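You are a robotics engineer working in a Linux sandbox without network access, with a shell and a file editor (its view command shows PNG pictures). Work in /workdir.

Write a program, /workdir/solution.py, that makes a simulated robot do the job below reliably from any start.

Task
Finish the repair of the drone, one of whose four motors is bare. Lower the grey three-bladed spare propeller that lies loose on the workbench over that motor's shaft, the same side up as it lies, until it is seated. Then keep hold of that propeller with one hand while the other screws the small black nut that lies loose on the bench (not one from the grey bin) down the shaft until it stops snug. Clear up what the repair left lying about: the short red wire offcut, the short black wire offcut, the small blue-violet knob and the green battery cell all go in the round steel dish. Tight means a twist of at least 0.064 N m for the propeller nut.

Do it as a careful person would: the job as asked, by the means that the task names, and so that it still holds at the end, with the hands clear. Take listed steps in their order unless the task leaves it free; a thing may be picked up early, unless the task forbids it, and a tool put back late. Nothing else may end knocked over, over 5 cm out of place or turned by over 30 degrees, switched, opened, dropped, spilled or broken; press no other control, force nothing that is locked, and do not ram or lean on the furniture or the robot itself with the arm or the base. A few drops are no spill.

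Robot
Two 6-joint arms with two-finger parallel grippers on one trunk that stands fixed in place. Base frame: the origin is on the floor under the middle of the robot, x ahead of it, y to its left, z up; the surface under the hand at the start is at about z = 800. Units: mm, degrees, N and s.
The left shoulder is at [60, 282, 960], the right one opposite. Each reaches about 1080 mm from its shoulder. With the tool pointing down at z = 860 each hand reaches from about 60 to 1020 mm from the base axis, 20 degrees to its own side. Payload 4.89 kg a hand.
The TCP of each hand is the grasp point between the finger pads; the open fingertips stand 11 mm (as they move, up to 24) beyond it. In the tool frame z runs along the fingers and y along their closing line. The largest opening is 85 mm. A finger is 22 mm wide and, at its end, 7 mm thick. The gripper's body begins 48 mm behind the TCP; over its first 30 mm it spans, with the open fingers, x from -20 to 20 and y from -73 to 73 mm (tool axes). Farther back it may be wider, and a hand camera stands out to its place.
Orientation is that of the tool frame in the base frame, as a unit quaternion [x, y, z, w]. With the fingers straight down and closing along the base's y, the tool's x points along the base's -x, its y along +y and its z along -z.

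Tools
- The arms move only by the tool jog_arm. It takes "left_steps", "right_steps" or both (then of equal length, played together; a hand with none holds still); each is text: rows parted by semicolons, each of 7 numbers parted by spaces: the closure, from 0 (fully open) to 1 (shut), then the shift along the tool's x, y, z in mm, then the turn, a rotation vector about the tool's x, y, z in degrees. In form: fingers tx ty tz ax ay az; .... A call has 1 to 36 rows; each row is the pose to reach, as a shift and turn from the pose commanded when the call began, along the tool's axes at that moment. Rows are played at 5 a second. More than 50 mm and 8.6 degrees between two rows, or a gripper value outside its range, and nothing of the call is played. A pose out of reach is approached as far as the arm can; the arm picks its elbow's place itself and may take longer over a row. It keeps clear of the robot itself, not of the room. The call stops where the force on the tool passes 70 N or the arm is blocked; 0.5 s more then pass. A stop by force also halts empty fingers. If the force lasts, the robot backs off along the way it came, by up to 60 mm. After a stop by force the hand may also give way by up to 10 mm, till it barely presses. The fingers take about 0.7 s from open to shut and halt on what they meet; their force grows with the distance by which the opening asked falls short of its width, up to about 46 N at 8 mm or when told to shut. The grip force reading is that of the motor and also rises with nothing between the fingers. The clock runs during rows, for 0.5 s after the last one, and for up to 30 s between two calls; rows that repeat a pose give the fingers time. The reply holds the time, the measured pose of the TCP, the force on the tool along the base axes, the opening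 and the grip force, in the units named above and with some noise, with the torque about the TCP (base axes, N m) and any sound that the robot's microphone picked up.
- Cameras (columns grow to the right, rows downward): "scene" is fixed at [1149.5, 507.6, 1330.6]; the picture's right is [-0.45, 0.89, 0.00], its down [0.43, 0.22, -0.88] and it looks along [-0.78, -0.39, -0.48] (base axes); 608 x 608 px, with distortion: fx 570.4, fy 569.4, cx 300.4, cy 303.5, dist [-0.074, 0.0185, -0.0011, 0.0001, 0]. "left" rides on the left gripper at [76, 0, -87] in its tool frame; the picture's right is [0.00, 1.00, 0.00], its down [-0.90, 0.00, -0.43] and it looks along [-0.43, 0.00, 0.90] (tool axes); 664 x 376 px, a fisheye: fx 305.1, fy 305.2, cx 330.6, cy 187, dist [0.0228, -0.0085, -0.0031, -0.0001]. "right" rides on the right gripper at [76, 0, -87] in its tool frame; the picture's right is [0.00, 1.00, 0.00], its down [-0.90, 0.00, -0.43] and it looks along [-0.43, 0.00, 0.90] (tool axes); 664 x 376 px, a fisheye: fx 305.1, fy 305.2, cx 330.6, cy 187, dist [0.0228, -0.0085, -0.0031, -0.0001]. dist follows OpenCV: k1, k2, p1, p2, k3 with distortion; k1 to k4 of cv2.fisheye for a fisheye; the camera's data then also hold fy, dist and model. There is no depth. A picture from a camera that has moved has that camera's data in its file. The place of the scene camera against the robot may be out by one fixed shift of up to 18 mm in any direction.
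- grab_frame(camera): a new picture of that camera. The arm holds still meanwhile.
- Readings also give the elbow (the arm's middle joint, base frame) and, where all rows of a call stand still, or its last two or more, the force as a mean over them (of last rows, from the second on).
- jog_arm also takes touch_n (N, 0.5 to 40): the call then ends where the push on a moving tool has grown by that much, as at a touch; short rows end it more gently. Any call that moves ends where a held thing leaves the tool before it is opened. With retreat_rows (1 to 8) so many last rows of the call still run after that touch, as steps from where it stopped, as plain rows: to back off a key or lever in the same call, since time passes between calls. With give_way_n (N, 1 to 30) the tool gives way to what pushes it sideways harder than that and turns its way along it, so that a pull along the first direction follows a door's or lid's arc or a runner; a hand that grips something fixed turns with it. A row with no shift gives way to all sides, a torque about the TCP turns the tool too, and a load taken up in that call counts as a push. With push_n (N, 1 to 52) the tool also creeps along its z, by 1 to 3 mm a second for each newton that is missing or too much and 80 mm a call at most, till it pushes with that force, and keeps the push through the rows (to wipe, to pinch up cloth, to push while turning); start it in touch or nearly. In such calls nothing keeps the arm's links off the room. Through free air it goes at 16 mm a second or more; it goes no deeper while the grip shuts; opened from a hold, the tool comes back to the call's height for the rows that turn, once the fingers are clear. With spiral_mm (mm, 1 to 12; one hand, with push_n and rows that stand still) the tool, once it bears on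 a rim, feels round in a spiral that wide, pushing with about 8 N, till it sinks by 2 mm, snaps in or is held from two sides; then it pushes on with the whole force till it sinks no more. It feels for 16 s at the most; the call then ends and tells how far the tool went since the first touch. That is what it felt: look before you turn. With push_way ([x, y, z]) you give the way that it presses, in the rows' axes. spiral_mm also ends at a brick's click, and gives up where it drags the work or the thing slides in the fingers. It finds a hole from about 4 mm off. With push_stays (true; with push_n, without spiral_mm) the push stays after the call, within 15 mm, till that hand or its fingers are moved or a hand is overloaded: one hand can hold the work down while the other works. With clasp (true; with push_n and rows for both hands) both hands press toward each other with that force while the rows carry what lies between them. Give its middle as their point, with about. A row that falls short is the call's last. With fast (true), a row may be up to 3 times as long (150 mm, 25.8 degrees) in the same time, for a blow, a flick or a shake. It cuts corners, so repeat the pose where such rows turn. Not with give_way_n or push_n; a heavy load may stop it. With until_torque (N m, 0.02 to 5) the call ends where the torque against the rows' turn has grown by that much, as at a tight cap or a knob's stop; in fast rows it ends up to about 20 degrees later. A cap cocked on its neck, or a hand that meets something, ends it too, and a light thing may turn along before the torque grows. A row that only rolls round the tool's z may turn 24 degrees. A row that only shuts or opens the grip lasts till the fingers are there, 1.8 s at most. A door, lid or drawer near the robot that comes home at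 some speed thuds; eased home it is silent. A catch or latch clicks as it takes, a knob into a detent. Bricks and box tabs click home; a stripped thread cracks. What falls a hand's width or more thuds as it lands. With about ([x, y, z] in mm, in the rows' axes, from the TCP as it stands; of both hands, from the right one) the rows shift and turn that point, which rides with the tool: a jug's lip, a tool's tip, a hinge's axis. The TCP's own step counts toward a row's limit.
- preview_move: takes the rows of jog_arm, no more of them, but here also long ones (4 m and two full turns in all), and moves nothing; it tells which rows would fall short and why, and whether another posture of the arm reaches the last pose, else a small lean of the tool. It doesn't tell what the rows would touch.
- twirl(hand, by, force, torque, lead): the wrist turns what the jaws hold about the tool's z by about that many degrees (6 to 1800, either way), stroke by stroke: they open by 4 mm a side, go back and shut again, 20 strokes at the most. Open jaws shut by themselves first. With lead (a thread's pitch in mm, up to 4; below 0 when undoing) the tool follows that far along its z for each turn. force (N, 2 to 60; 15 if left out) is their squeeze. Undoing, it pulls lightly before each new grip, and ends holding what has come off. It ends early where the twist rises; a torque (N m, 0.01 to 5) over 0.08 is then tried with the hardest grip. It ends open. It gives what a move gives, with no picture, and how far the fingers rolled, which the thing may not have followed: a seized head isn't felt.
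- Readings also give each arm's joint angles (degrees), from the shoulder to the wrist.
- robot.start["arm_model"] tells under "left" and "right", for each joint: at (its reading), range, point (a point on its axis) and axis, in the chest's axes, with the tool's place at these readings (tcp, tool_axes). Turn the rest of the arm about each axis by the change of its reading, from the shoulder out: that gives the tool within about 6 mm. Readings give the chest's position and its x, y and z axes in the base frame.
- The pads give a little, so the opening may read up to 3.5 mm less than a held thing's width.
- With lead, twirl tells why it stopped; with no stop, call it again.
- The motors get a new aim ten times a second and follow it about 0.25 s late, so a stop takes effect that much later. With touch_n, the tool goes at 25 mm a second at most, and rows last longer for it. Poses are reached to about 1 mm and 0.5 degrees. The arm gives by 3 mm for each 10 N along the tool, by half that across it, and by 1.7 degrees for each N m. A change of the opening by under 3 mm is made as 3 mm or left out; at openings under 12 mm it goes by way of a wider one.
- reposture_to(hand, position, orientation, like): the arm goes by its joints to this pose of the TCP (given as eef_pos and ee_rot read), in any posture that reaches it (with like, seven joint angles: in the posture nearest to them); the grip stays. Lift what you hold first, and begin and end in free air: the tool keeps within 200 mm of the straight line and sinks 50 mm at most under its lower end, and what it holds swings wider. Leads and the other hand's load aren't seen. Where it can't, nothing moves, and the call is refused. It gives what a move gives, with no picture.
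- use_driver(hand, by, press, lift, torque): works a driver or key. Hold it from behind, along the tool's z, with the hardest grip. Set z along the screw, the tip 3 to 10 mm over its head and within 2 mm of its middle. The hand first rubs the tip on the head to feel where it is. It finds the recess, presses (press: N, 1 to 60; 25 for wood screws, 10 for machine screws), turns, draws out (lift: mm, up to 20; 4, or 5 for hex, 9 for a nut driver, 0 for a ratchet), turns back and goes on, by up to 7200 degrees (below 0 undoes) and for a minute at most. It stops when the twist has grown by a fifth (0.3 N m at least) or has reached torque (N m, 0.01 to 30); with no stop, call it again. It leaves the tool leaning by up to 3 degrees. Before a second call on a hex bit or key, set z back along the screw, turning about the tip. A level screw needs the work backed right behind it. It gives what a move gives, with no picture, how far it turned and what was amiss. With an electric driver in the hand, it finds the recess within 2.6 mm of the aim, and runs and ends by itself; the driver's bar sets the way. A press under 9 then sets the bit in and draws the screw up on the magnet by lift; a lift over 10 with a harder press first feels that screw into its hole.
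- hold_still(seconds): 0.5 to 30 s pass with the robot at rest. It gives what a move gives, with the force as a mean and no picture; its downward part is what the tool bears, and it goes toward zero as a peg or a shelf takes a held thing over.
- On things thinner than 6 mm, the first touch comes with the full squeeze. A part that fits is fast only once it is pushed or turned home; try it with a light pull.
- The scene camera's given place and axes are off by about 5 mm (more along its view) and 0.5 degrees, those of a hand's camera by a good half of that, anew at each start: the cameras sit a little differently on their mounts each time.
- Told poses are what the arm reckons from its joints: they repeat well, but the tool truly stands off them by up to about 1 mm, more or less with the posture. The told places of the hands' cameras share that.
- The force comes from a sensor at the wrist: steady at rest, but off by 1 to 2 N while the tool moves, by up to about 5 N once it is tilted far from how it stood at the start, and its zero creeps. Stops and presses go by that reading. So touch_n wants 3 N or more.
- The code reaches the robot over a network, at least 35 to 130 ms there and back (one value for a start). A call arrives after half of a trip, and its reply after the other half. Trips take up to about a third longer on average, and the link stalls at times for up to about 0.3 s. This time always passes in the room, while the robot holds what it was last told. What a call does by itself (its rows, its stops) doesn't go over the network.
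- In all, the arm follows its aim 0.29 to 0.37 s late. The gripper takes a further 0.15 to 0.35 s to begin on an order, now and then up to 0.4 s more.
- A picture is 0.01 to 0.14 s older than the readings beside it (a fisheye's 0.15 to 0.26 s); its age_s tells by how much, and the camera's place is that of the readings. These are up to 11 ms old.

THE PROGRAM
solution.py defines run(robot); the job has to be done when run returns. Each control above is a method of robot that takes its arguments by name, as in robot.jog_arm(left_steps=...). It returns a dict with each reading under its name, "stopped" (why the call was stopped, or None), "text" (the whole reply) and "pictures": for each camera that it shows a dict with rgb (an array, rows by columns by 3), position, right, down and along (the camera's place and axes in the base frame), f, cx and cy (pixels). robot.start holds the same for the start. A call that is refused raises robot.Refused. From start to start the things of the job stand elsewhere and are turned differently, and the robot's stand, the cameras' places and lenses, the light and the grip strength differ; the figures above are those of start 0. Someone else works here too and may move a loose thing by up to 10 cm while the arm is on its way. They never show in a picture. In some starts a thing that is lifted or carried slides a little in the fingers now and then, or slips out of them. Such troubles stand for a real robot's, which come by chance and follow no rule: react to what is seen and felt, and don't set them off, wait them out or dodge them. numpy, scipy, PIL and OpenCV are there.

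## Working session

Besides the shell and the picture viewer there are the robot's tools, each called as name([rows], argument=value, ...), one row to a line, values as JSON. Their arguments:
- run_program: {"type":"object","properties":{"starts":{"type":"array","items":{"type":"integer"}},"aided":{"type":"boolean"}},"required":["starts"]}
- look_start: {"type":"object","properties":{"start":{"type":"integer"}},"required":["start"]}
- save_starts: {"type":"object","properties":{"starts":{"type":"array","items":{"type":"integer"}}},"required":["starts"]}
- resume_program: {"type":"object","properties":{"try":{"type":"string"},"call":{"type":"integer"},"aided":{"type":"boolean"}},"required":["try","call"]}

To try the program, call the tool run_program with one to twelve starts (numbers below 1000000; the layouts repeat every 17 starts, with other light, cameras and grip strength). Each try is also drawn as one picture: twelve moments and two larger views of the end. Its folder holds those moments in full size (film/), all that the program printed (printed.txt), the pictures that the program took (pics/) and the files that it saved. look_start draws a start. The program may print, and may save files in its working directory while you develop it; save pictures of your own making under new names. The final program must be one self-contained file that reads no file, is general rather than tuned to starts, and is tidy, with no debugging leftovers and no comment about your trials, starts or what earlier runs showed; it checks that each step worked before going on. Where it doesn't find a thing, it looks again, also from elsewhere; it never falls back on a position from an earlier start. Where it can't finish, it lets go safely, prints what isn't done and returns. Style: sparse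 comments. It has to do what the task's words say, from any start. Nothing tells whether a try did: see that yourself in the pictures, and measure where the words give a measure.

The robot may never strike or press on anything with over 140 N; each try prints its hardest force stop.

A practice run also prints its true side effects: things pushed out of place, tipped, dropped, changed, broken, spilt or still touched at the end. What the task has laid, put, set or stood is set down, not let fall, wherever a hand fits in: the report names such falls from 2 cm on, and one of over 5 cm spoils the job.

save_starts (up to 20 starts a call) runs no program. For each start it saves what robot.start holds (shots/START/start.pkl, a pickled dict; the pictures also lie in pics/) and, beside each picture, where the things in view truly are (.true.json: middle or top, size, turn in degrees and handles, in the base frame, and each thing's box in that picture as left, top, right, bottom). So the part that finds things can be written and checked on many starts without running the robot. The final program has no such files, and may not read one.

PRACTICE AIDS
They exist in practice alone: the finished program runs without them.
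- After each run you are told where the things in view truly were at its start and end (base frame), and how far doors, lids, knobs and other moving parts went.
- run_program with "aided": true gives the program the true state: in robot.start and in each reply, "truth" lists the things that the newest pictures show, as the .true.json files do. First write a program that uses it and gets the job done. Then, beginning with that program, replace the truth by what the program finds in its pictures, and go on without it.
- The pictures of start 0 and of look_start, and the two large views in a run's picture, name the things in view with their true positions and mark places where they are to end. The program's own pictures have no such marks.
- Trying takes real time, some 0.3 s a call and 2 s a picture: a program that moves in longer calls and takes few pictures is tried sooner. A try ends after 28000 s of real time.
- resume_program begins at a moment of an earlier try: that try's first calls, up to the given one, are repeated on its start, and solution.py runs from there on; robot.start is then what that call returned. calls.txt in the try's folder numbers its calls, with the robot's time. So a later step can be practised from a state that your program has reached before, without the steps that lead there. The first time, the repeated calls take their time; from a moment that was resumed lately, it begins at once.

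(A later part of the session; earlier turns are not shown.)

run_program(starts=[2,3,7,8], aided=true)

```text
start 2: the program ran to its end; ended at 565 s after 211 calls; force stops 0; side effects: none; picture: runs/019_start2/film.png
truly, at the start (base frame, mm): drone motor middle [752.0, 27.0, 859.0], turned to 0.0 degrees (shut 0.0, open 360.0); clockwise spare propeller middle [417.0, 424.0, 805.0], turned -28.0 degrees; lithium cell middle [451.0, -89.0, 809.0], turned -116.0 degrees; steel parts dish middle [479.0, -269.0, 815.0], turned -122.0 degrees; control knob middle [524.0, -134.0, 810.0], turned -32.0 degrees; wire offcut middle [536.0, 38.0, 802.0], turned 123.0 degrees; wire offcut middle [641.0, -132.0, 802.0], turned 155.0 degrees; propeller nut middle [701.0, -160.0, 879.0], turned 180.0 degrees; masking tape middle [490.0, 170.0, 812.0], turned 180.0 degrees; anticlockwise propeller middle [692.0, -147.0, 873.0], turned 180.0 degrees; deep kit box catch middle [635.0, -304.0, 854.0], turned to 90.0 degrees (shut 0.0, open 90.0); drone motor middle [701.0, -160.0, 859.0], turned to -0.0 degrees (shut 0.0, open 360.0); glass fuse middle [596.0, 250.0, 802.0], turned -90.0 degrees; pitch stick middle [688.0, 314.0, 861.0], turned to 0.0 degrees (shut -28.0, open 28.0); joystick module middle [662.0, -344.0, 851.0], turned 67.0 degrees; deep kit box catch middle [601.0, -385.0, 854.0], turned to 90.0 degrees (shut 0.0, open 90.0)
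truly, at the end (base frame, mm): drone motor middle [752.0, 27.0, 859.0], turned to 0.1 degrees (shut 0.0, open 360.0); clockwise spare propeller middle [744.0, 41.0, 873.0], turned -176.0 degrees; lithium cell middle [495.0, -271.0, 823.0], turned 180.0 degrees; steel parts dish middle [479.0, -269.0, 815.0], turned -122.0 degrees; control knob middle [464.0, -269.0, 827.0], turned -13.0 degrees; wire offcut middle [470.0, -254.0, 817.0], turned 39.0 degrees; wire offcut middle [464.0, -300.0, 816.0], turned -17.0 degrees; deep kit box catch middle [601.0, -385.0, 854.0], turned to 90.0 degrees (shut 0.0, open 90.0); servo plug middle [616.0, -388.0, 857.0], turned 167.0 degrees; servo lead middle [663.0, -436.0, 863.0]; supply power button middle [540.0, -646.0, 829.0], slid to -0.0 (shut 0.0, open 3.0); plastic cell tub middle [585.0, 575.0, 818.0], turned -176.0 degrees; voltage knob middle [483.0, -728.0, 884.0], turned to 0.0 degrees (shut 0.0, open 270.0); deep kit box catch middle [635.0, -304.0, 854.0], turned to 90.0 degrees (shut 0.0, open 90.0); throttle stick middle [676.0, 406.0, 858.0], turned to -28.0 degrees (shut -28.0, open 28.0); output button middle [521.0, -679.0, 829.0], slid to -0.0 (shut 0.0, open 3.0)
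truly, parts that move: drone motor turns from 0 (shut) to 360 (open) degrees: 0 at the start, -1.9 to 1.2 on the way, 0.1 at the end; deep kit box catch turns from 0 (shut) to 90 (open) degrees: 90 at the start, 90 to 90 on the way, 90 at the end; drone motor turns from 0 (shut) to 360 (open) degrees: -0 at the start, -0 to -0 on the way, 0 at the end; pitch stick turns from -28 (shut) to 28 (open) degrees: 0 at the start, 0 to 0 on the way, 0 at the end; deep kit box catch turns from 0 (shut) to 90 (open) degrees: 90 at the start, 90 to 90 on the way, 90 at the end; drone motor turns from 0 (shut) to 360 (open) degrees: 0 at the start, 0 to 1.2 on the way, 0.1 at the end; supply power button slides from 0 (shut) to 3 (open) mm: -0 at the start, -0 to -0 on the way, -0 at the end; voltage knob turns from 0 (shut) to 270 (open) degrees: 0 at the start, 0 to 0 on the way, 0 at the end
[211] real 1222 cpu 59 clock 564.8

start 3: the program ran to its end; ended at 566 s after 209 calls; force stops 0; side effects: none; picture: runs/019_start3/film.png
truly, at the start (base frame, mm): drone motor middle [752.0, -23.0, 859.0], turned to 0.0 degrees (shut 0.0, open 360.0); clockwise spare propeller middle [381.0, 274.0, 805.0], turned -97.0 degrees; lithium cell middle [434.0, -119.0, 809.0], turned 165.0 degrees; steel parts dish middle [478.0, -317.0, 815.0], turned -34.0 degrees; control knob middle [554.0, -132.0, 810.0], turned -177.0 degrees; wire offcut middle [525.0, -80.0, 802.0], turned 8.0 degrees; wire offcut middle [593.0, -220.0, 802.0], turned -91.0 degrees; masking tape middle [490.0, 120.0, 812.0], turned 180.0 degrees; glass fuse middle [596.0, 200.0, 802.0], turned -90.0 degrees; pitch stick middle [688.0, 264.0, 861.0], turned to 0.0 degrees (shut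 -28.0, open 28.0); radio power switch middle [684.0, 314.0, 846.0], slid to -0.0 (shut 0.0, open 8.0); deep kit box catch middle [601.0, -435.0, 854.0], turned to 90.0 degrees (shut 0.0, open 90.0); servo plug middle [616.0, -438.0, 857.0], turned 167.0 degrees; deep kit box catch middle [635.0, -354.0, 854.0], turned to 90.0 degrees (shut 0.0, open 90.0); throttle stick middle [676.0, 356.0, 858.0], turned to -28.0 degrees (shut -28.0, open 28.0); radio transmitter middle [690.0, 310.0, 821.0], turned -90.0 degrees
truly, at the end (base frame, mm): drone motor middle [752.0, -23.0, 859.0], turned to 1.2 degrees (shut 0.0, open 360.0); clockwise spare propeller middle [768.0, -24.0, 873.0], turned 61.0 degrees; lithium cell middle [497.0, -317.0, 823.0], turned 180.0 degrees; steel parts dish middle [478.0, -317.0, 815.0], turned -34.0 degrees; control knob middle [454.0, -322.0, 826.0], turned 50.0 degrees; wire offcut middle [471.0, -300.0, 816.0], turned 14.0 degrees; wire offcut middle [462.0, -344.0, 817.0], turned 142.0 degrees; deep kit box catch middle [601.0, -435.0, 854.0], turned to 90.0 degrees (shut 0.0, open 90.0); servo plug middle [616.0, -438.0, 857.0], turned 167.0 degrees; plastic cell tub middle [585.0, 525.0, 818.0], turned -176.0 degrees; deep kit box catch middle [635.0, -354.0, 854.0], turned to 90.0 degrees (shut 0.0, open 90.0); servo lead middle [663.0, -486.0, 863.0]; joystick module middle [662.0, -394.0, 851.0], turned 67.0 degrees; thumb stick middle [675.0, -400.0, 851.0], turned to -0.0 degrees (shut -25.0, open 25.0); throttle stick middle [676.0, 356.0, 858.0], turned to -28.0 degrees (shut -28.0, open 28.0); servo middle [693.0, -489.0, 851.0], turned 173.0 degrees
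truly, parts that move: drone motor turns from 0 (shut) to 360 (open) degrees: 0 at the start, 0 to 1.2 on the way, 1.2 at the end; pitch stick turns from -28 (shut) to 28 (open) degrees: 0 at the start, 0 to 0 on the way, 0 at the end; radio power switch slides from 0 (shut) to 8 (open) mm: -0 at the start, -0 to -0 on the way, -0 at the end; deep kit box catch turns from 0 (shut) to 90 (open) degrees: 90 at the start, 90 to 90 on the way, 90 at the end; deep kit box catch turns from 0 (shut) to 90 (open) degrees: 90 at the start, 90 to 90 on the way, 90 at the end; throttle stick turns from -28 (shut) to 28 (open) degrees: -28 at the start, -28 to -28 on the way, -28 at the end; deep kit box catch turns from 0 (shut) to 90 (open) degrees: 90 at the start, 90 to 90 on the way, 90 at the end; thumb stick turns from -25 (shut) to 25 (open) degrees: -0 at the start, -0 to -0 on the way, -0 at the end
[209] real 1213 cpu 58 clock 565.7

start 7: the program ran to its end; ended at 630 s after 244 calls; force stops 0; side effects: none; picture: runs/019_start7/film.png
truly, at the start (base frame, mm): drone motor middle [802.0, 27.0, 859.0], turned to 0.0 degrees (shut 0.0, open 360.0); clockwise spare propeller middle [522.0, 399.0, 805.0], turned 60.0 degrees; lithium cell middle [417.0, -82.0, 809.0], turned -99.0 degrees; steel parts dish middle [519.0, -254.0, 815.0], turned 23.0 degrees; control knob middle [553.0, -43.0, 810.0], turned -17.0 degrees; wire offcut middle [582.0, 64.0, 802.0], turned 123.0 degrees; wire offcut middle [691.0, -144.0, 802.0], turned -19.0 degrees; pitch stick middle [738.0, 314.0, 861.0], turned to 0.0 degrees (shut -28.0, open 28.0); deep kit box catch middle [685.0, -304.0, 854.0], turned to 90.0 degrees (shut 0.0, open 90.0); deep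 kit box catch middle [651.0, -385.0, 854.0], turned to 90.0 degrees (shut 0.0, open 90.0); servo plug middle [666.0, -388.0, 857.0], turned 167.0 degrees; masking tape middle [540.0, 170.0, 812.0], turned 180.0 degrees; radio power switch middle [734.0, 364.0, 846.0], slid to -0.0 (shut 0.0, open 8.0); throttle stick middle [726.0, 406.0, 858.0], turned to -28.0 degrees (shut -28.0, open 28.0); joystick module middle [712.0, -344.0, 851.0], turned 67.0 degrees; propeller nut middle [751.0, -160.0, 879.0], turned 180.0 degrees
truly, at the end (base frame, mm): drone motor middle [799.0, 26.0, 859.0], turned to 8.8 degrees (shut 0.0, open 360.0); clockwise spare propeller middle [789.0, 14.0, 873.0], turned -63.0 degrees; lithium cell middle [539.0, -256.0, 823.0], turned -180.0 degrees; steel parts dish middle [519.0, -254.0, 815.0], turned 23.0 degrees; control knob middle [492.0, -257.0, 827.0], turned 44.0 degrees; wire offcut middle [509.0, -239.0, 816.0], turned 36.0 degrees; wire offcut middle [504.0, -283.0, 816.0], turned 144.0 degrees; deep kit box catch middle [651.0, -385.0, 854.0], turned to 90.0 degrees (shut 0.0, open 90.0); servo plug middle [666.0, -388.0, 857.0], turned 167.0 degrees; voltage knob middle [533.0, -728.0, 884.0], turned to 0.0 degrees (shut 0.0, open 270.0); plastic cell tub middle [635.0, 575.0, 818.0], turned -176.0 degrees; marker pen middle [380.0, -710.0, 809.0], turned -100.0 degrees; output button middle [571.0, -679.0, 829.0], slid to -0.0 (shut 0.0, open 3.0); servo lead middle [713.0, -436.0, 863.0]; nut driver middle [480.0, 681.0, 812.0], turned -90.0 degrees; deep kit box catch middle [685.0, -304.0, 854.0], turned to 90.0 degrees (shut 0.0, open 90.0)
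truly, parts that move: drone motor turns from 0 (shut) to 360 (open) degrees: 0 at the start, 0 to 8.8 on the way, 8.8 at the end; pitch stick turns from -28 (shut) to 28 (open) degrees: 0 at the start, 0 to 0 on the way, 0 at the end; deep kit box catch turns from 0 (shut) to 90 (open) degrees: 90 at the start, 90 to 90 on the way, 90 at the end; deep kit box catch turns from 0 (shut) to 90 (open) degrees: 90 at the start, 90 to 90 on the way, 90 at the end; radio power switch slides from 0 (shut) to 8 (open) mm: -0 at the start, -0 to -0 on the way, -0 at the end; throttle stick turns from -28 (shut) to 28 (open) degrees: -28 at the start, -28 to -28 on the way, -28 at the end; deep kit box catch turns from 0 (shut) to 90 (open) degrees: 90 at the start, 90 to 90 on the way, 90 at the end; voltage knob turns from 0 (shut) to 270 (open) degrees: 0 at the start, 0 to 0 on the way, 0 at the end
[192] put the knob in the dish: it has been moved
[244] real 1439 cpu 61 clock 629.7

start 8: the program ran to its end; ended at 547 s after 206 calls; force stops 0; side effects: none; picture: runs/019_start8/film.png
truly, at the start (base frame, mm): drone motor middle [752.0, 77.0, 859.0], turned to 0.0 degrees (shut 0.0, open 360.0); clockwise spare propeller middle [446.0, 407.0, 805.0], turned 25.0 degrees; lithium cell middle [358.0, -2.0, 809.0], turned -62.0 degrees; steel parts dish middle [447.0, -132.0, 815.0], turned -35.0 degrees; control knob middle [552.0, 20.0, 810.0], turned -145.0 degrees; wire offcut middle [437.0, 127.0, 802.0], turned 154.0 degrees; wire offcut middle [635.0, -7.0, 802.0], turned 48.0 degrees; pitch stick middle [688.0, 364.0, 861.0], turned to 0.0 degrees (shut -28.0, open 28.0); throttle stick middle [676.0, 456.0, 858.0], turned to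 -28.0 degrees (shut -28.0, open 28.0); radio power switch middle [684.0, 414.0, 846.0], slid to -0.0 (shut 0.0, open 8.0); arming switch middle [720.0, 472.0, 858.0], turned to -0.0 degrees (shut 0.0, open 40.0); radio transmitter middle [690.0, 410.0, 821.0], turned -90.0 degrees; glass fuse middle [596.0, 300.0, 802.0], turned -90.0 degrees; lithium cell middle [685.0, 565.0, 813.0], turned -90.0 degrees; propeller nut middle [701.0, -110.0, 879.0], turned -180.0 degrees; anticlockwise propeller middle [692.0, -97.0, 873.0], turned -180.0 degrees
truly, at the end (base frame, mm): drone motor middle [752.0, 78.0, 859.0], turned to 4.4 degrees (shut 0.0, open 360.0); clockwise spare propeller middle [744.0, 92.0, 873.0], turned -174.0 degrees; lithium cell middle [465.0, -131.0, 823.0], turned 0.0 degrees; steel parts dish middle [447.0, -132.0, 815.0], turned -35.0 degrees; control knob middle [433.0, -132.0, 824.0], turned -116.0 degrees; wire offcut middle [438.0, -112.0, 816.0], turned -143.0 degrees; wire offcut middle [439.0, -150.0, 816.0], turned -14.0 degrees; voltage knob middle [483.0, -677.0, 884.0], turned to 0.0 degrees (shut 0.0, open 270.0); supply power button middle [540.0, -596.0, 829.0], slid to -0.0 (shut 0.0, open 3.0); deep kit box catch middle [601.0, -334.0, 854.0], turned to 90.0 degrees (shut 0.0, open 90.0); output button middle [521.0, -629.0, 829.0], slid to -0.0 (shut 0.0, open 3.0); servo plug middle [616.0, -338.0, 857.0], turned 167.0 degrees; servo lead middle [663.0, -386.0, 863.0]; marker pen middle [330.0, -660.0, 809.0], turned -100.0 degrees; bench power supply middle [561.0, -670.0, 864.0], turned -120.0 degrees; throttle stick middle [676.0, 456.0, 858.0], turned to -28.0 degrees (shut -28.0, open 28.0)
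truly, parts that move: drone motor turns from 0 (shut) to 360 (open) degrees: 0 at the start, 0 to 4.4 on the way, 4.4 at the end; pitch stick turns from -28 (shut) to 28 (open) degrees: 0 at the start, 0 to 0 on the way, 0 at the end; throttle stick turns from -28 (shut) to 28 (open) degrees: -28 at the start, -28 to -28 on the way, -28 at the end; radio power switch slides from 0 (shut) to 8 (open) mm: -0 at the start, -0 to -0 on the way, -0 at the end; arming switch turns from 0 (shut) to 40 (open) degrees: -0 at the start, -0 to -0 on the way, -0 at the end; voltage knob turns from 0 (shut) to 270 (open) degrees: 0 at the start, 0 to 0 on the way, 0 at the end; supply power button slides from 0 (shut) to 3 (open) mm: -0 at the start, -0 to -0 on the way, -0 at the end; deep kit box catch turns from 0 (shut) to 90 (open) degrees: 90 at the start, 90 to 90 on the way, 90 at the end
[206] real 1193 cpu 59 clock 546.6
```

```bash
cd /workdir && cut -c1-210 runs/019_start7/log.txt | grep -v "find_\(spokes\|shaft_top\)" | head -150
```

```text
[3 4s] TRUTH [('propeller', 522, 399, 805, 60.0, 0), ('hium cell', 417, -82, 809, -99.0, 0), ('arts dish', 519, -254, 815, 23.0, 0), ('trol knob', 553, -43, 810, -17.0, 0), ('re offcut', 582, 64, 802, 123.0, 0)
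[5 7s] TRUTH [('eller nut', 620, 0, 803, 180.0, 0), ('eller nut', 751, -160, 879, 180.0, 0), ('propeller', 742, -147, 873, 180.0, 0)]
[13 18s] find_rotor () -> S([904.12  74.8  873.5 ] a102 s0.36)
[13 18s] find_rotor () -> S([ 750.75 -163.5   873.5 ] a80 s0.51)
[13 18s] attempt (look over the bench) -> True
[21 41s] calibrate left [ 0.3   0.7  -1.29 -0.08  0.03 -0.03] [801.74  26.37] n 3 res 0.18
[21 41s] agreed (motor) -> S([801.74  26.37 867.5 ] a57 s3.00)
[27 50s]   l  [801.9, 25.9, 924.4] F [-0.5, 0.4, -0.3] op 85.2
[32 56s] calibrate left [ 0.4   0.92 -2.72 -0.03  0.04 -0.09] [801.82  26.57] n 12 res 0.46
[32 56s] find_rotor () -> S([502.36 395.06 805.  ] a80 s0.60)
[32 56s] find_rotor () -> S([875.42 199.15 805.  ] a65 s0.37)
[35 66s] TRUTH [('hium cell', 735, 514, 813, -90.0, 11)]
[35 66s] find_rotor () -> S([506.17 400.92 805.  ] a80 s0.63)
[35 66s] find_rotor () -> S([505.93 400.75 805.  ] a80 s0.61)
[37 73s] find_rotor () -> S([508.64 399.36 805.  ] a80 s0.55)
[40 82s] TRUTH [('hium cell', 735, 541, 813, -90.0, 11)]
[40 82s] find_rotor () -> S([507.96 403.24 805.  ] a81 s0.53)
[40 82s] find_hub () -> S([506.34 400.55 808.  ] a0 s0.51)
[40 82s] find_hub () -> S([506.41 400.1  808.  ] a0 s0.36)
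[40 82s] find_hub () -> S([506.2  400.77 808.  ] a0 s0.36)
[40 82s] agreed (propeller) -> S([506.32 400.48 808.  ] a-40 s3.00)
[40 82s] crowding min/median/max (541.21,549.48,868.92)
[40 82s] roomiest () -> ([505.59 398.81 828.39],yaw-114/lean30)
[42 92s]   l  [495.4, 375.4, 871.0] F [-4.0, 0.3, -0.1] op 25.9
[43 92s] find_hub () -> S([505.95 399.94 808.  ] a0 s0.56)
[44 95s]   l {'touch_n': 8} [503.4, 395.4, 835.0] F [-3.7, 0.0, -0.7] op 25.9
[45 96s]   l {'touch_n': 8} [505.1, 398.8, 831.7] F [-3.5, -0.3, -0.6] op 25.9
[46 98s]   l {'touch_n': 6} [506.1, 398.3, 828.7] F [-4.2, 0.3, -0.5] op 25.9
[47 99s]   l  [506.2, 398.2, 828.9] F [-3.1, 0.0, 0.0] op 12.7
[48 102s]   l  [506.1, 398.3, 863.4] F [-3.7, 0.2, -1.1] op 12.7
[52 113s]   l  [798.2, 73.5, 923.0] F [1.7, 1.0, -0.8] op 12.7
[53 113s] TRUTH [('propeller', 791, 59, 898, -54.0, 1)]
[53 113s] find_hub () -> S([798.85  73.1  902.1 ] a0 s0.70)
[53 113s] aim_hub () -> [-9.75 -0.18 18.51]
[54 116s]   l  [800.6, 27.0, 920.0] F [0.8, 0.6, -1.0] op 12.7
[55 117s]   l  [801.4, 27.8, 917.0] F [1.3, 0.5, -1.2] op 12.7
[56 119s]   l  [801.2, 27.7, 916.6] F [1.5, 1.0, -0.8] op 12.7
[57 121s]   l  [800.6, 27.3, 915.9] F [1.3, 0.0, -1.0] op 12.7
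[58 122s]   l  [800.8, 27.2, 917.0] F [0.3, 1.0, -2.0] op 12.7
[59 125s]   l {'touch_n': 6} [800.6, 27.2, 912.2] F [1.4, 0.6, -1.4] op 12.7 stopped in row 10 (left hand): the force on the tool changed by as much as was asked; the commanded pose now lies on the row's line, 
[60 143s]   l {'push_n': 8, 'spiral_mm': 3} [797.7, 26.7, 898.3] F [6.6, -3.8, 6.0] op 12.7 the left tool went since the first touch: [-3.8, -0.8, -0.3]
[60 143s] lower_onto_shaft () -> True
[61 144s]   l  [797.7, 26.8, 898.2] F [4.3, -4.7, 10.7] op 12.7
[62 145s]   l  [797.7, 26.8, 898.2] F [3.6, -4.5, 14.2] op 12.7
[63 146s]   l  [797.7, 26.9, 898.1] F [3.0, -4.2, 19.2] op 12.7
[64 148s]   l  [797.7, 26.9, 898.0] F [2.7, -4.6, 22.5] op 12.7
[65 149s]   l  [797.8, 27.0, 897.9] F [1.7, -4.6, 27.6] op 12.7
[66 150s]   l  [797.8, 26.8, 898.2] F [3.0, -1.8, 6.0] op 12.7
[67 152s]   l  [797.8, 26.7, 898.3] F [1.5, 0.8, -1.4] op 25.7
[71 160s]   l  [801.8, 27.8, 915.9] F [-0.4, 0.0, -0.3] op 7.7
[72 161s]   l  [801.7, 26.9, 912.0] F [-1.2, 0.2, 0.2] op 7.7
[73 164s]   l {'touch_n': 6} [801.5, 26.3, 901.2] F [-0.9, -0.5, 1.5] op 7.7 stopped in row 11 (left hand): the force on the tool changed by as much as was asked; the commanded pose now lies on the row's line, 
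[74 165s]   l  [801.5, 26.2, 901.1] F [-1.2, 0.3, 4.9] op 7.7
[75 166s]   l  [801.8, 26.1, 901.0] F [-1.3, 0.1, 8.6] op 7.7
[76 167s]   l  [802.0, 26.0, 900.9] F [-2.3, 1.0, 14.3] op 7.7
[77 169s]   l  [801.9, 26.1, 900.9] F [-1.4, -0.3, 17.1] op 7.7
[78 170s]   l  [801.9, 26.2, 900.8] F [-2.0, 0.1, 22.0] op 7.7
[79 171s]   l  [801.9, 26.2, 900.7] F [-2.7, 0.2, 25.4] op 7.7
[80 172s]   l  [801.3, 26.1, 899.6] F [-5.0, 0.9, 29.1] op 7.7 heard: snap
[81 173s]   l  [801.5, 26.0, 899.8] F [-2.1, 0.2, 7.7] op 7.7
[84 177s] TRUTH [('propeller', 789, 13, 873, -62.0, 0), ('eller nut', 750, -162, 879, -179.0, 0), ('propeller', 742, -149, 873, -179.0, 0)]
[86 179s] find_rotor () -> S([798.98  24.93 873.  ] a78 s0.38)
[86 179s] attempt (fit the propeller,propeller) -> True
[93 194s] agreed (nut) -> S([619.73  -1.17 802.  ] a89 s3.00)
[93 194s] crowding min/median/max (27.56,32.87,44.79)
[93 194s] roomiest () -> ([619.73  -1.17 827.29],yaw-57/lean0)
[95 200s]   l  [619.3, -1.4, 878.1] F [-0.6, -0.4, -0.2] op 20.4
[97 203s]   l {'touch_n': 8} [619.9, -1.1, 834.4] F [-1.3, 0.3, -0.3] op 20.4
[98 204s]   l {'touch_n': 8} [620.0, -1.1, 831.4] F [-1.1, -0.1, 0.2] op 20.4
[99 206s]   l {'touch_n': 6} [619.1, -1.7, 827.5] F [-0.3, 0.5, -0.6] op 20.4
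[100 208s]   l  [619.1, -1.6, 827.5] F [-0.4, 0.2, -0.4] op 7.9
[101 210s]   l  [619.8, -1.2, 872.3] F [-0.7, 0.6, -0.5] op 7.9
[105 219s]   r  [706.3, -12.0, 897.8] F [3.5, 0.2, 1.0] op 40.1
[106 221s]   r  [732.9, 5.4, 874.4] F [3.1, 0.4, 0.9] op 40.1
[107 223s]   r  [733.0, 5.4, 874.5] F [3.5, 0.4, 1.3] op 16.3
[110 226s] TRUTH [('propeller', 789, 13, 873, -63.0, 0), ('eller nut', 801, 28, 926, 178.0, 1)]
[110 226s] nut_in_fingers () -> (0.50,0.74)
[110 226s] aim_nut () -> [ 0.5  0.  27.5]
[111 228s]   l  [798.7, 24.7, 918.9] F [-0.7, 0.8, 0.0] op 7.9
[112 229s]   l  [798.9, 24.8, 915.0] F [-0.3, 0.5, -0.4] op 7.9
[113 231s]   l  [798.4, 25.7, 914.9] F [-1.2, 0.1, -0.4] op 7.9
[114 233s]   l  [798.6, 25.6, 915.3] F [-0.4, 0.1, -0.5] op 7.9
[115 236s]   l {'touch_n': 6} [798.9, 25.6, 910.7] F [-0.6, 0.0, 1.4] op 7.9 stopped in row 10 (left hand): the force on the tool changed by as much as was asked; the commanded pose now lies on the row's line, 
[116 242s]   l {'push_n': 8, 'spiral_mm': 3} [800.0, 25.2, 907.8] F [-0.2, 0.7, 1.3] op 7.9 the left tool went since the first touch: [1.1, -0.2, -2.7] stopped in row 5 (left hand): it sank and bears again, or 
[116 242s] lower_onto_shaft () -> True
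[117 306s]   l {'by': 1080, 'force': 20, 'torque': 0.12, 'lead': 0.8} [799.7, 25.9, 905.6] F [-1.1, 0.4, 0.1] op 13.9 fingers rolled: 1010.0 strokes: 7
[118 370s]   l {'by': 1080, 'force': 20, 'torque': 0.12, 'lead': 0.8} [798.7, 25.8, 903.6] F [-0.8, 0.0, -0.4] op 13.9 fingers rolled: 900.0 strokes: 6
[119 406s]   l {'by': 1080, 'force': 20, 'torque': 0.12, 'lead': 0.8} [799.2, 26.2, 903.8] F [-0.8, 0.4, -0.1] op 13.9 fingers rolled: 251.0 strokes: 4 stopped: the twist at the wrist rose to the torque asked f
[121 409s]   r  [733.0, 5.6, 873.9] F [3.3, 0.0, 0.9] op 39.6
[123 414s] attempt (screw down the nut,nut) -> True
[125 420s] attempt (move the left hand away) -> True
[125 420s] find_dish () -> S([ 761.   -378.66  830.  ] a0 s0.17)
[125 420s] find_dish () -> S([ 520.69 -255.23  830.  ] a0 s0.53)
[125 420s] find_dish () -> S([ 519.92 -253.97  830.  ] a0 s0.42)
[127 422s] TRUTH [('propeller', 789, 14, 873, -63.0, 0), ('eller nut', 750, -161, 879, -179.0, 0), ('propeller', 742, -148, 873, -179.0, 0)]
[127 422s] find_dish () -> S([ 519.26 -256.48  830.  ] a0 s0.51)
[127 422s] find_dish () -> S([ 519.23 -256.5   830.  ] a0 s0.51)
[129 425s] find_dish () -> S([ 517.23 -252.47  830.  ] a0 s0.46)
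[132 430s] find_dish () -> S([ 515.75 -255.77  830.  ] a0 s0.44)
[132 430s] calibrate right [ 1.24 -1.24  0.04  0.08  0.02  0.12] [ 517.48 -254.96] n 3 res 0.39
[132 430s] agreed (dish) -> S([ 517.48 -254.96  830.  ] a0 s3.00)
[134 434s] TRUTH [('eller nut', 799, 26, 879, 178.0, 0)]
[139 442s] agreed (red wire) -> S([581.42  63.49 802.3 ] a-56 s3.00)
[139 442s] crowding min/median/max (0.00,6.90,638.44)
[139 442s] roomiest () -> ([574.21  74.31 824.54],yaw124/lean0)
[142 450s]   r  [573.8, 74.1, 874.5] F [0.0, -0.3, 0.6] op 21.6
[144 453s]   r {'touch_n': 8} [574.0, 74.4, 832.4] F [0.8, -0.3, 0.5] op 21.6
[145 454s]   r {'touch_n': 8} [574.0, 74.5, 827.7] F [0.8, -0.1, 0.8] op 21.6
[146 457s]   r {'touch_n': 4} [574.1, 74.4, 823.8] F [0.6, -0.2, 1.1] op 21.6 stopped in row 9 (right hand): the force on the tool changed by as much as was asked; the commanded pose now lies on the row's line,
[147 459s]   r  [574.0, 74.4, 823.9] F [0.3, -0.2, 1.0] op 4.3
[148 461s]   r  [573.9, 74.3, 869.2] F [0.7, -0.1, 0.0] op 4.3
[148 461s] crowding min/median/max (0.00,0.00,565.05)
[148 461s] roomiest () -> ([ 521.32 -231.98  837.9 ],yaw25/lean0)
[148 461s] crowding min/median/max (0.00,0.00,52.70)
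[148 461s] crowding min/median/max (0.00,0.00,53.03)
[148 461s] crowding min/median/max (0.00,0.00,0.00)
[149 464s]   r  [605.2, -98.6, 870.5] F [0.3, 0.3, 0.4] op 4.3
[150 466s]   r  [521.3, -231.6, 873.4] F [0.5, 0.6, 0.4] op 4.3
[151 466s] TRUTH [('re offcut', 509, -239, 852, 36.0, 12)]
[151 466s] find_dish () -> S([ 515.98 -254.65  830.  ] a0 s0.37)
[152 468s]   r {'touch_n': 7} [521.5, -231.7, 843.9] F [0.7, -0.3, 1.1] op 4.3
[153 470s]   r {'touch_n': 5} [521.1, -232.2, 838.0] F [0.8, 0.1, 0.5] op 4.3
[154 472s]   r  [521.1, -232.2, 838.2] F [0.7, 0.0, 0.7] op 12.0
[157 475s] TRUTH [('re offcut', 509, -239, 816, 36.0, 0)]
[157 475s] find_dish () -> S([ 517.81 -255.35  830.  ] a0 s0.50)
[157 475s] lies_in_dish (red wire) -> True
[157 475s] attempt (put the red wire in the dish,red wire) -> True
[164 487s] agreed (black wire) -> S([ 690.15 -144.62  802.3 ] a-19 s2.00)
[164 487s] crowding min/median/max (17.66,4764.52,15412.10)
[164 487s] roomiest () -> ([ 671.51 -138.12  826.75],yaw161/lean30)
[167 496s]   r  [647.5, -130.0, 870.1] F [1.2, 0.4, 1.5] op 22.3
[169 499s]   r {'touch_n': 8} [668.3, -136.2, 833.6] F [1.6, 0.2, 1.7] op 22.3
[170 501s]   r {'touch_n': 8} [671.3, -138.9, 830.2] F [1.7, 0.2, 1.7] op 22.3
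[171 503s]   r {'touch_n': 4} [671.9, -138.0, 826.0] F [2.1, -0.2, 2.5] op 22.3 stopped in row 8 (right hand): the force on the tool changed by as much as was asked; the commanded pose now lies on the row's lin
[172 505s]   r  [671.9, -138.0, 826.1] F [1.8, -0.1, 1.8] op 4.3
[173 507s]   r  [646.7, -129.7, 871.8] F [1.9, -0.1, 1.3] op 4.3
[173 507s] crowding min/median/max (0.00,0.80,665.27)
[173 507s] roomiest () -> ([ 521.55 -292.16  840.1 ],yaw-25/lean30)
[173 507s] crowding min/median/max (0.00,0.00,15.44)
[174 512s]   r  [557.2, -272.1, 874.6] F [0.0, -0.1, -1.3] op 4.3
[175 514s]   r  [540.2, -300.5, 875.9] F [0.2, -0.1, -1.4] op 4.3
[176 514s] TRUTH [('re offcut', 522, -292, 852, 149.0, 14)]
[176 514s] find_dish () -> S([ 517.41 -255.56  830.  ] a0 s0.45)
[177 516s]   r {'touch_n': 7} [521.6, -292.0, 845.8] F [0.1, -0.4, -0.7] op 4.3
[178 518s]   r {'touch_n': 5} [521.3, -292.6, 840.2] F [-0.8, -1.0, 1.4] op 4.3
[179 520s]   r  [521.4, -292.6, 840.4] F [0.3, -0.4, 0.0] op 12.0
[182 524s] TRUTH [('re offcut', 504, -283, 816, 144.0, 0)]
[182 524s] find_dish () -> S([ 518.01 -254.8   830.  ] a0 s0.51)
[182 524s] lies_in_dish (black wire) -> True
[182 524s] attempt (put the black wire in the dish,black wire) -> True
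```

View /workdir/runs/019_start7/film.png

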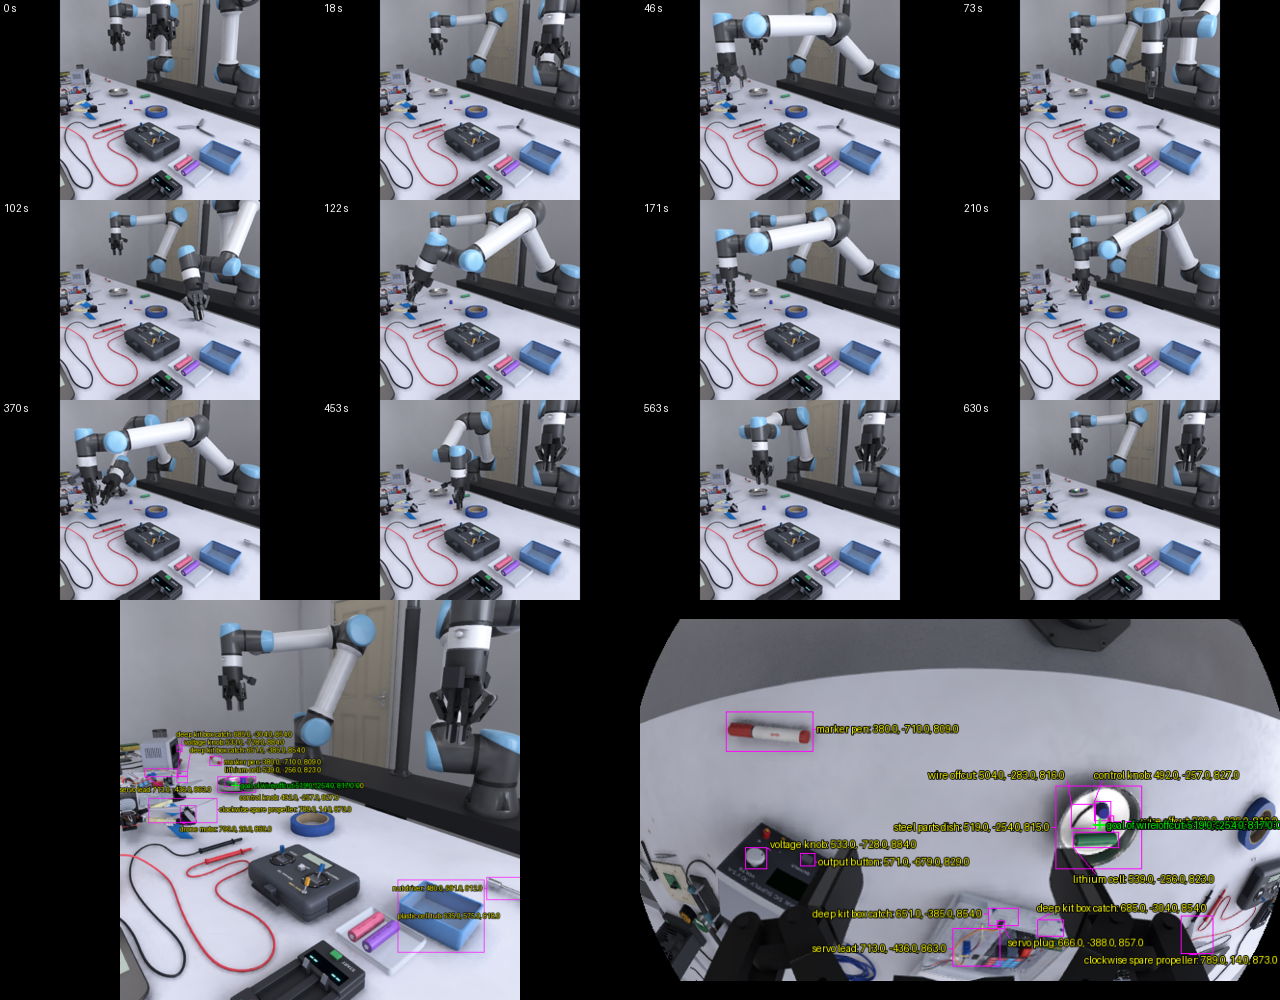

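```bash
cd /workdir && cut -c1-170 runs/019_start7/log.txt | grep -v "find_\(spokes\|shaft_top\)" | sed -n '151,180p'; for s in 2 3 8; do echo == $s; cut -c1-175 runs/019_start$s/log.txt | grep "find_rotor\|find_hub\|aim_\|calibrate\|nut_in\|push_n\|snap\|'by'\|lower_onto\|roomiest\|touch_n': 6.*\[7" | grep -v "805\. \|808\. "; done
```

```text
[189 535s] agreed (knob) -> S([552.05 -43.11 809.  ] a-13 s3.00)
[189 535s] crowding min/median/max (0.92,9.74,53.23)
[189 535s] roomiest () -> ([552.05 -43.11 827.67],yaw41/lean0)
[191 541s]   r  [552.3, -43.0, 877.6] F [0.7, -0.3, 1.1] op 35.5
[192 541s] TRUTH [('trol knob', 631, 9, 810, -16.0, 0)]
[192 541s] PRINT put the knob in the dish: it has been moved
[195 545s] find_dish () -> S([ 518.08 -255.26  830.  ] a0 s0.51)
[197 548s] find_dish () -> S([ 516.89 -254.02  830.  ] a0 s0.48)
[197 548s] lies_in_dish (knob) -> False
[204 559s] agreed (knob) -> S([629.76   8.84 809.  ] a31 s3.00)
[204 559s] crowding min/median/max (1.13,5.11,25.71)
[204 559s] roomiest () -> ([629.76   8.84 827.67],yaw27/lean0)
[206 565s]   r  [629.7, 8.6, 877.7] F [0.6, -0.1, 1.2] op 36.7
[208 568s]   r {'touch_n': 8} [630.2, 9.0, 836.2] F [0.7, -0.7, 1.2] op 36.7
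[209 570s]   r {'touch_n': 8} [629.8, 9.7, 831.0] F [0.8, -0.4, 1.2] op 36.7
[210 571s]   r {'touch_n': 6} [629.8, 8.2, 827.6] F [0.5, -0.2, 0.8] op 36.7
[211 573s]   r  [629.8, 8.2, 827.6] F [0.4, -0.2, 0.8] op 19.2
[212 575s]   r  [629.2, 8.7, 873.2] F [0.8, -0.3, 0.2] op 19.2
[212 575s] crowding min/median/max (0.00,0.00,13.51)
[212 575s] roomiest () -> ([ 493.48 -255.21  841.6 ],yaw90/lean-0)
[212 575s] crowding min/median/max (0.00,0.00,0.28)
[213 579s]   r  [494.1, -254.8, 877.0] F [0.8, -0.1, 0.4] op 19.2
[214 579s] TRUTH [('trol knob', 494, -254, 860, 47.0, 1)]
[214 579s] find_dish () -> S([ 516.05 -255.16  830.  ] a0 s0.39)
[215 581s]   r {'touch_n': 7} [493.9, -255.4, 848.3] F [0.2, -0.3, 0.8] op 19.2
[216 583s]   r {'touch_n': 5} [493.8, -255.2, 846.0] F [0.9, -0.1, 1.9] op 19.2 stopped in row 6 (right hand): the force on the tool changed by as much as was asked; the 
[217 584s]   r  [493.8, -255.2, 846.0] F [0.4, -0.5, 0.8] op 27.6
[220 588s] TRUTH [('trol knob', 492, -257, 827, 44.0, 19)]
[220 588s] find_dish () -> S([ 518.18 -254.96  830.  ] a0 s0.51)
[220 588s] lies_in_dish (knob) -> True
== 2
[13 18s] find_rotor () -> S([865.55  73.03 873.5 ] a100 s0.36)
[13 18s] find_rotor () -> S([ 697.08 -159.7   873.5 ] a80 s0.48)
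[20 39s] calibrate left [ 1.22  1.02 -0.73 -0.08  0.08 -0.04] [752.37  26.95] n 3 res 0.14
[31 54s] calibrate left [ 1.6   0.57 -1.39 -0.2  -0.   -0.13] [752.44  27.05] n 12 res 0.51
[39 80s] roomiest () -> ([419.22 437.93 828.39],yaw-82/lean30)
[53 112s] find_hub () -> S([748.07  73.21 902.29] a0 s0.68)
[53 112s] aim_hub () -> [-9.3   0.13 18.66]
[58 125s]   l {'touch_n': 6} [751.5, 28.2, 898.2] F [1.5, -0.3, 3.0] op 13.2
[58 125s] lower_onto_shaft () -> True
[64 132s]   l  [751.0, 28.4, 896.7] F [-4.9, 1.2, 27.6] op 13.2 heard: snap
[72 144s] find_rotor () -> S([752.54  26.94 873.  ] a84 s0.43)
[79 159s] roomiest () -> ([570.25  -0.84 827.29],yaw-89/lean0)
[96 191s] nut_in_fingers () -> (-0.60,0.55)
[96 191s] aim_nut () -> [-0.6  0.  27.2]
[99 197s]   l {'touch_n': 6} [752.1, 27.2, 907.6] F [0.1, 0.4, 1.5] op 9.1 stopped in row 10 (left hand): the force on the tool changed by as much as was asked; the commanded 
[99 197s] lower_onto_shaft () -> True
[100 262s]   l {'by': 1080, 'force': 20, 'torque': 0.12, 'lead': 0.8} [752.5, 27.9, 906.2] F [0.2, 0.8, 0.9] op 14.9 fingers rolled: 1010.0 strokes: 7
[101 331s]   l {'by': 1080, 'force': 20, 'torque': 0.12, 'lead': 0.8} [752.2, 27.3, 903.5] F [0.1, 1.0, 0.9] op 14.9 fingers rolled: 900.0 strokes: 6
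[102 367s]   l {'by': 1080, 'force': 20, 'torque': 0.12, 'lead': 0.8} [752.5, 27.3, 902.6] F [0.3, 0.7, 0.6] op 15.1 fingers rolled: 251.0 strokes: 4 stopped: the twist at the
[114 389s] calibrate right [-1.58  1.19  1.77 -0.03 -0.13  0.07] [ 478.16 -269.81] n 3 res 0.41
[121 401s] roomiest () -> ([527.93  47.7  824.54],yaw123/lean0)
[130 420s] roomiest () -> ([ 481.86 -246.9   837.8 ],yaw25/lean0)
[145 446s] roomiest () -> ([ 621.84 -124.95  826.75],yaw155/lean30)
[154 466s] roomiest () -> ([ 482.7  -307.24  840.1 ],yaw-25/lean30)
[170 493s] roomiest () -> ([ 522.94 -134.93  827.67],yaw63/lean0)
[179 511s] roomiest () -> ([ 463.76 -269.71  842.1 ],yaw90/lean-0)
[194 533s] roomiest () -> ([449.76 -89.81 827.67],yaw-26/lean0)
[202 549s] roomiest () -> ([ 500.16 -269.3   841.7 ],yaw-90/lean0)
== 3
[13 19s] find_rotor () -> S([862.7   37.26 873.5 ] a102 s0.37)
[13 19s] find_rotor () -> S([ 700.7  -209.56  873.5 ] a80 s0.54)
[21 42s] calibrate left [-0.8   4.09 -0.19 -0.18 -0.08  0.11] [752.08 -22.98] n 3 res 0.3
[32 58s] calibrate left [-1.02  4.33 -1.87 -0.11  0.    0.05] [751.99 -22.88] n 12 res 0.73
[40 85s] roomiest () -> ([398.48 278.07 828.39],yaw-31/lean30)
[52 114s] find_hub () -> S([750.98  24.35 902.1 ] a0 s0.70)
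[52 114s] aim_hub () -> [-9.82 -0.13 18.  ]
[58 130s]   l {'touch_n': 6} [751.2, -22.1, 898.4] F [-1.6, 1.3, 3.3] op 13.2
[58 130s] lower_onto_shaft () -> True
[62 134s]   l  [751.1, -22.3, 896.7] F [-3.3, 1.6, 19.2] op 13.2 heard: snap
[70 146s] find_rotor () -> S([752.3  -22.63 873.  ] a82 s0.38)
[77 162s] roomiest () -> ([570.04 -50.4  827.29],yaw-78/lean0)
[94 195s] nut_in_fingers () -> (-0.90,0.58)
[94 195s] aim_nut () -> [-0.9  0.  27. ]
[97 202s]   l {'touch_n': 6} [751.2, -21.9, 907.2] F [-0.4, -0.5, 0.8] op 8.1 stopped in row 12 (left hand): the force on the tool changed by as much as was asked; the command
[97 202s] lower_onto_shaft () -> True
[98 267s]   l {'by': 1080, 'force': 20, 'torque': 0.12, 'lead': 0.8} [751.6, -23.2, 904.6] F [-0.2, -0.2, -0.4] op 14.1 fingers rolled: 1010.0 strokes: 7
[99 330s]   l {'by': 1080, 'force': 20, 'torque': 0.12, 'lead': 0.8} [751.9, -23.2, 902.3] F [-0.4, 0.6, -0.1] op 14.1 fingers rolled: 900.0 strokes: 6
[100 366s]   l {'by': 1080, 'force': 20, 'torque': 0.12, 'lead': 0.8} [752.7, -22.9, 901.0] F [-0.2, -0.2, -0.2] op 14.1 fingers rolled: 226.0 strokes: 4 stopped: the twist at
[113 388s] calibrate right [-0.59 -0.99 -0.8   0.04 -0.04  0.01] [ 477.01 -315.7 ] n 3 res 0.16
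[120 401s] roomiest () -> ([510.58 -80.64 824.54],yaw8/lean0)
[128 418s] roomiest () -> ([ 457.45 -303.63  837.7 ],yaw25/lean0)
[143 443s] roomiest () -> ([ 592.35 -206.54  826.55],yaw89/lean15)
[152 462s] roomiest () -> ([ 474.87 -350.01  839.9 ],yaw-25/lean15)
[167 488s] roomiest () -> ([ 552.93 -130.85  827.67],yaw62/lean0)
[176 506s] roomiest () -> ([ 454.61 -324.32  841.6 ],yaw-70/lean0)
[191 532s] roomiest () -> ([ 432.79 -118.17  827.67],yaw75/lean0)
[200 550s] roomiest () -> ([ 499.01 -315.57  841.6 ],yaw90/lean0)
== 8
[13 19s] find_rotor () -> S([875.19 221.77 873.5 ] a108 s0.34)
[13 19s] find_rotor () -> S([ 697.57 -105.4   873.5 ] a75 s0.43)
[20 40s] calibrate left [ 3.64  0.77 -1.34 -0.09  0.17 -0.04] [752.05  76.87] n 3 res 0.21
[31 54s] calibrate left [ 3.25  1.69 -4.04  0.17  0.3  -0.18] [751.91  76.98] n 12 res 0.59
[39 80s] roomiest () -> ([436.   417.27 828.39],yaw-29/lean30)
[52 110s] find_hub () -> S([744.52 122.66 902.3 ] a0 s0.64)
[52 110s] aim_hub () -> [-9.66  0.15 17.29]
[56 122s]   l {'touch_n': 6} [751.5, 77.1, 897.6] F [-0.5, 0.2, 5.0] op 12.8
[56 122s] lower_onto_shaft () -> True
[62 129s]   l  [751.2, 77.3, 896.2] F [-5.3, 1.7, 29.5] op 12.8 heard: snap
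[70 140s] find_rotor () -> S([752.31  77.17 873.  ] a86 s0.44)
[77 155s] roomiest () -> ([570.    49.44 827.29],yaw-100/lean0)
[94 188s] nut_in_fingers () -> (-0.00,0.67)
[94 188s] aim_nut () -> [-0.   0.  27.5]
[98 196s]   l {'touch_n': 6} [751.5, 77.3, 908.2] F [-0.1, -0.1, 1.2] op 8.0 stopped in row 12 (left hand): the force on the tool changed by as much as was asked; the commande
[98 196s] lower_onto_shaft () -> True
[99 259s]   l {'by': 1080, 'force': 20, 'torque': 0.12, 'lead': 0.8} [752.3, 77.2, 905.0] F [-0.4, 0.0, 0.3] op 14.0 fingers rolled: 1010.0 strokes: 7
[100 322s]   l {'by': 1080, 'force': 20, 'torque': 0.12, 'lead': 0.8} [751.3, 76.8, 904.1] F [-0.2, -0.1, -0.2] op 14.0 fingers rolled: 900.0 strokes: 6
[101 358s]   l {'by': 1080, 'force': 20, 'torque': 0.12, 'lead': 0.8} [751.8, 77.1, 903.8] F [-0.7, 0.4, 0.5] op 14.0 fingers rolled: 252.0 strokes: 4 stopped: the twist at th
[113 380s] calibrate right [ 0.02  0.18  8.64  0.08  0.01 -0.02] [ 448.63 -131.68] n 3 res 0.84
[120 392s] roomiest () -> ([425.99 133.01 824.54],yaw-26/lean0)
[128 408s] roomiest () -> ([ 428.59 -119.85  838.9 ],yaw25/lean0)
[143 433s] roomiest () -> ([644.86   2.45 824.54],yaw48/lean0)
[151 451s] roomiest () -> ([ 452.15 -154.51  839.  ],yaw-25/lean-0)
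[166 474s] roomiest () -> ([552.66  20.36 827.67],yaw62/lean0)
[174 491s] roomiest () -> ([ 434.23 -132.13  841.8 ],yaw90/lean0)
[189 515s] roomiest () -> ([358.12  -1.69 827.67],yaw28/lean0)
[197 531s] roomiest () -> ([ 470.63 -131.7   841.6 ],yaw90/lean-0)
```

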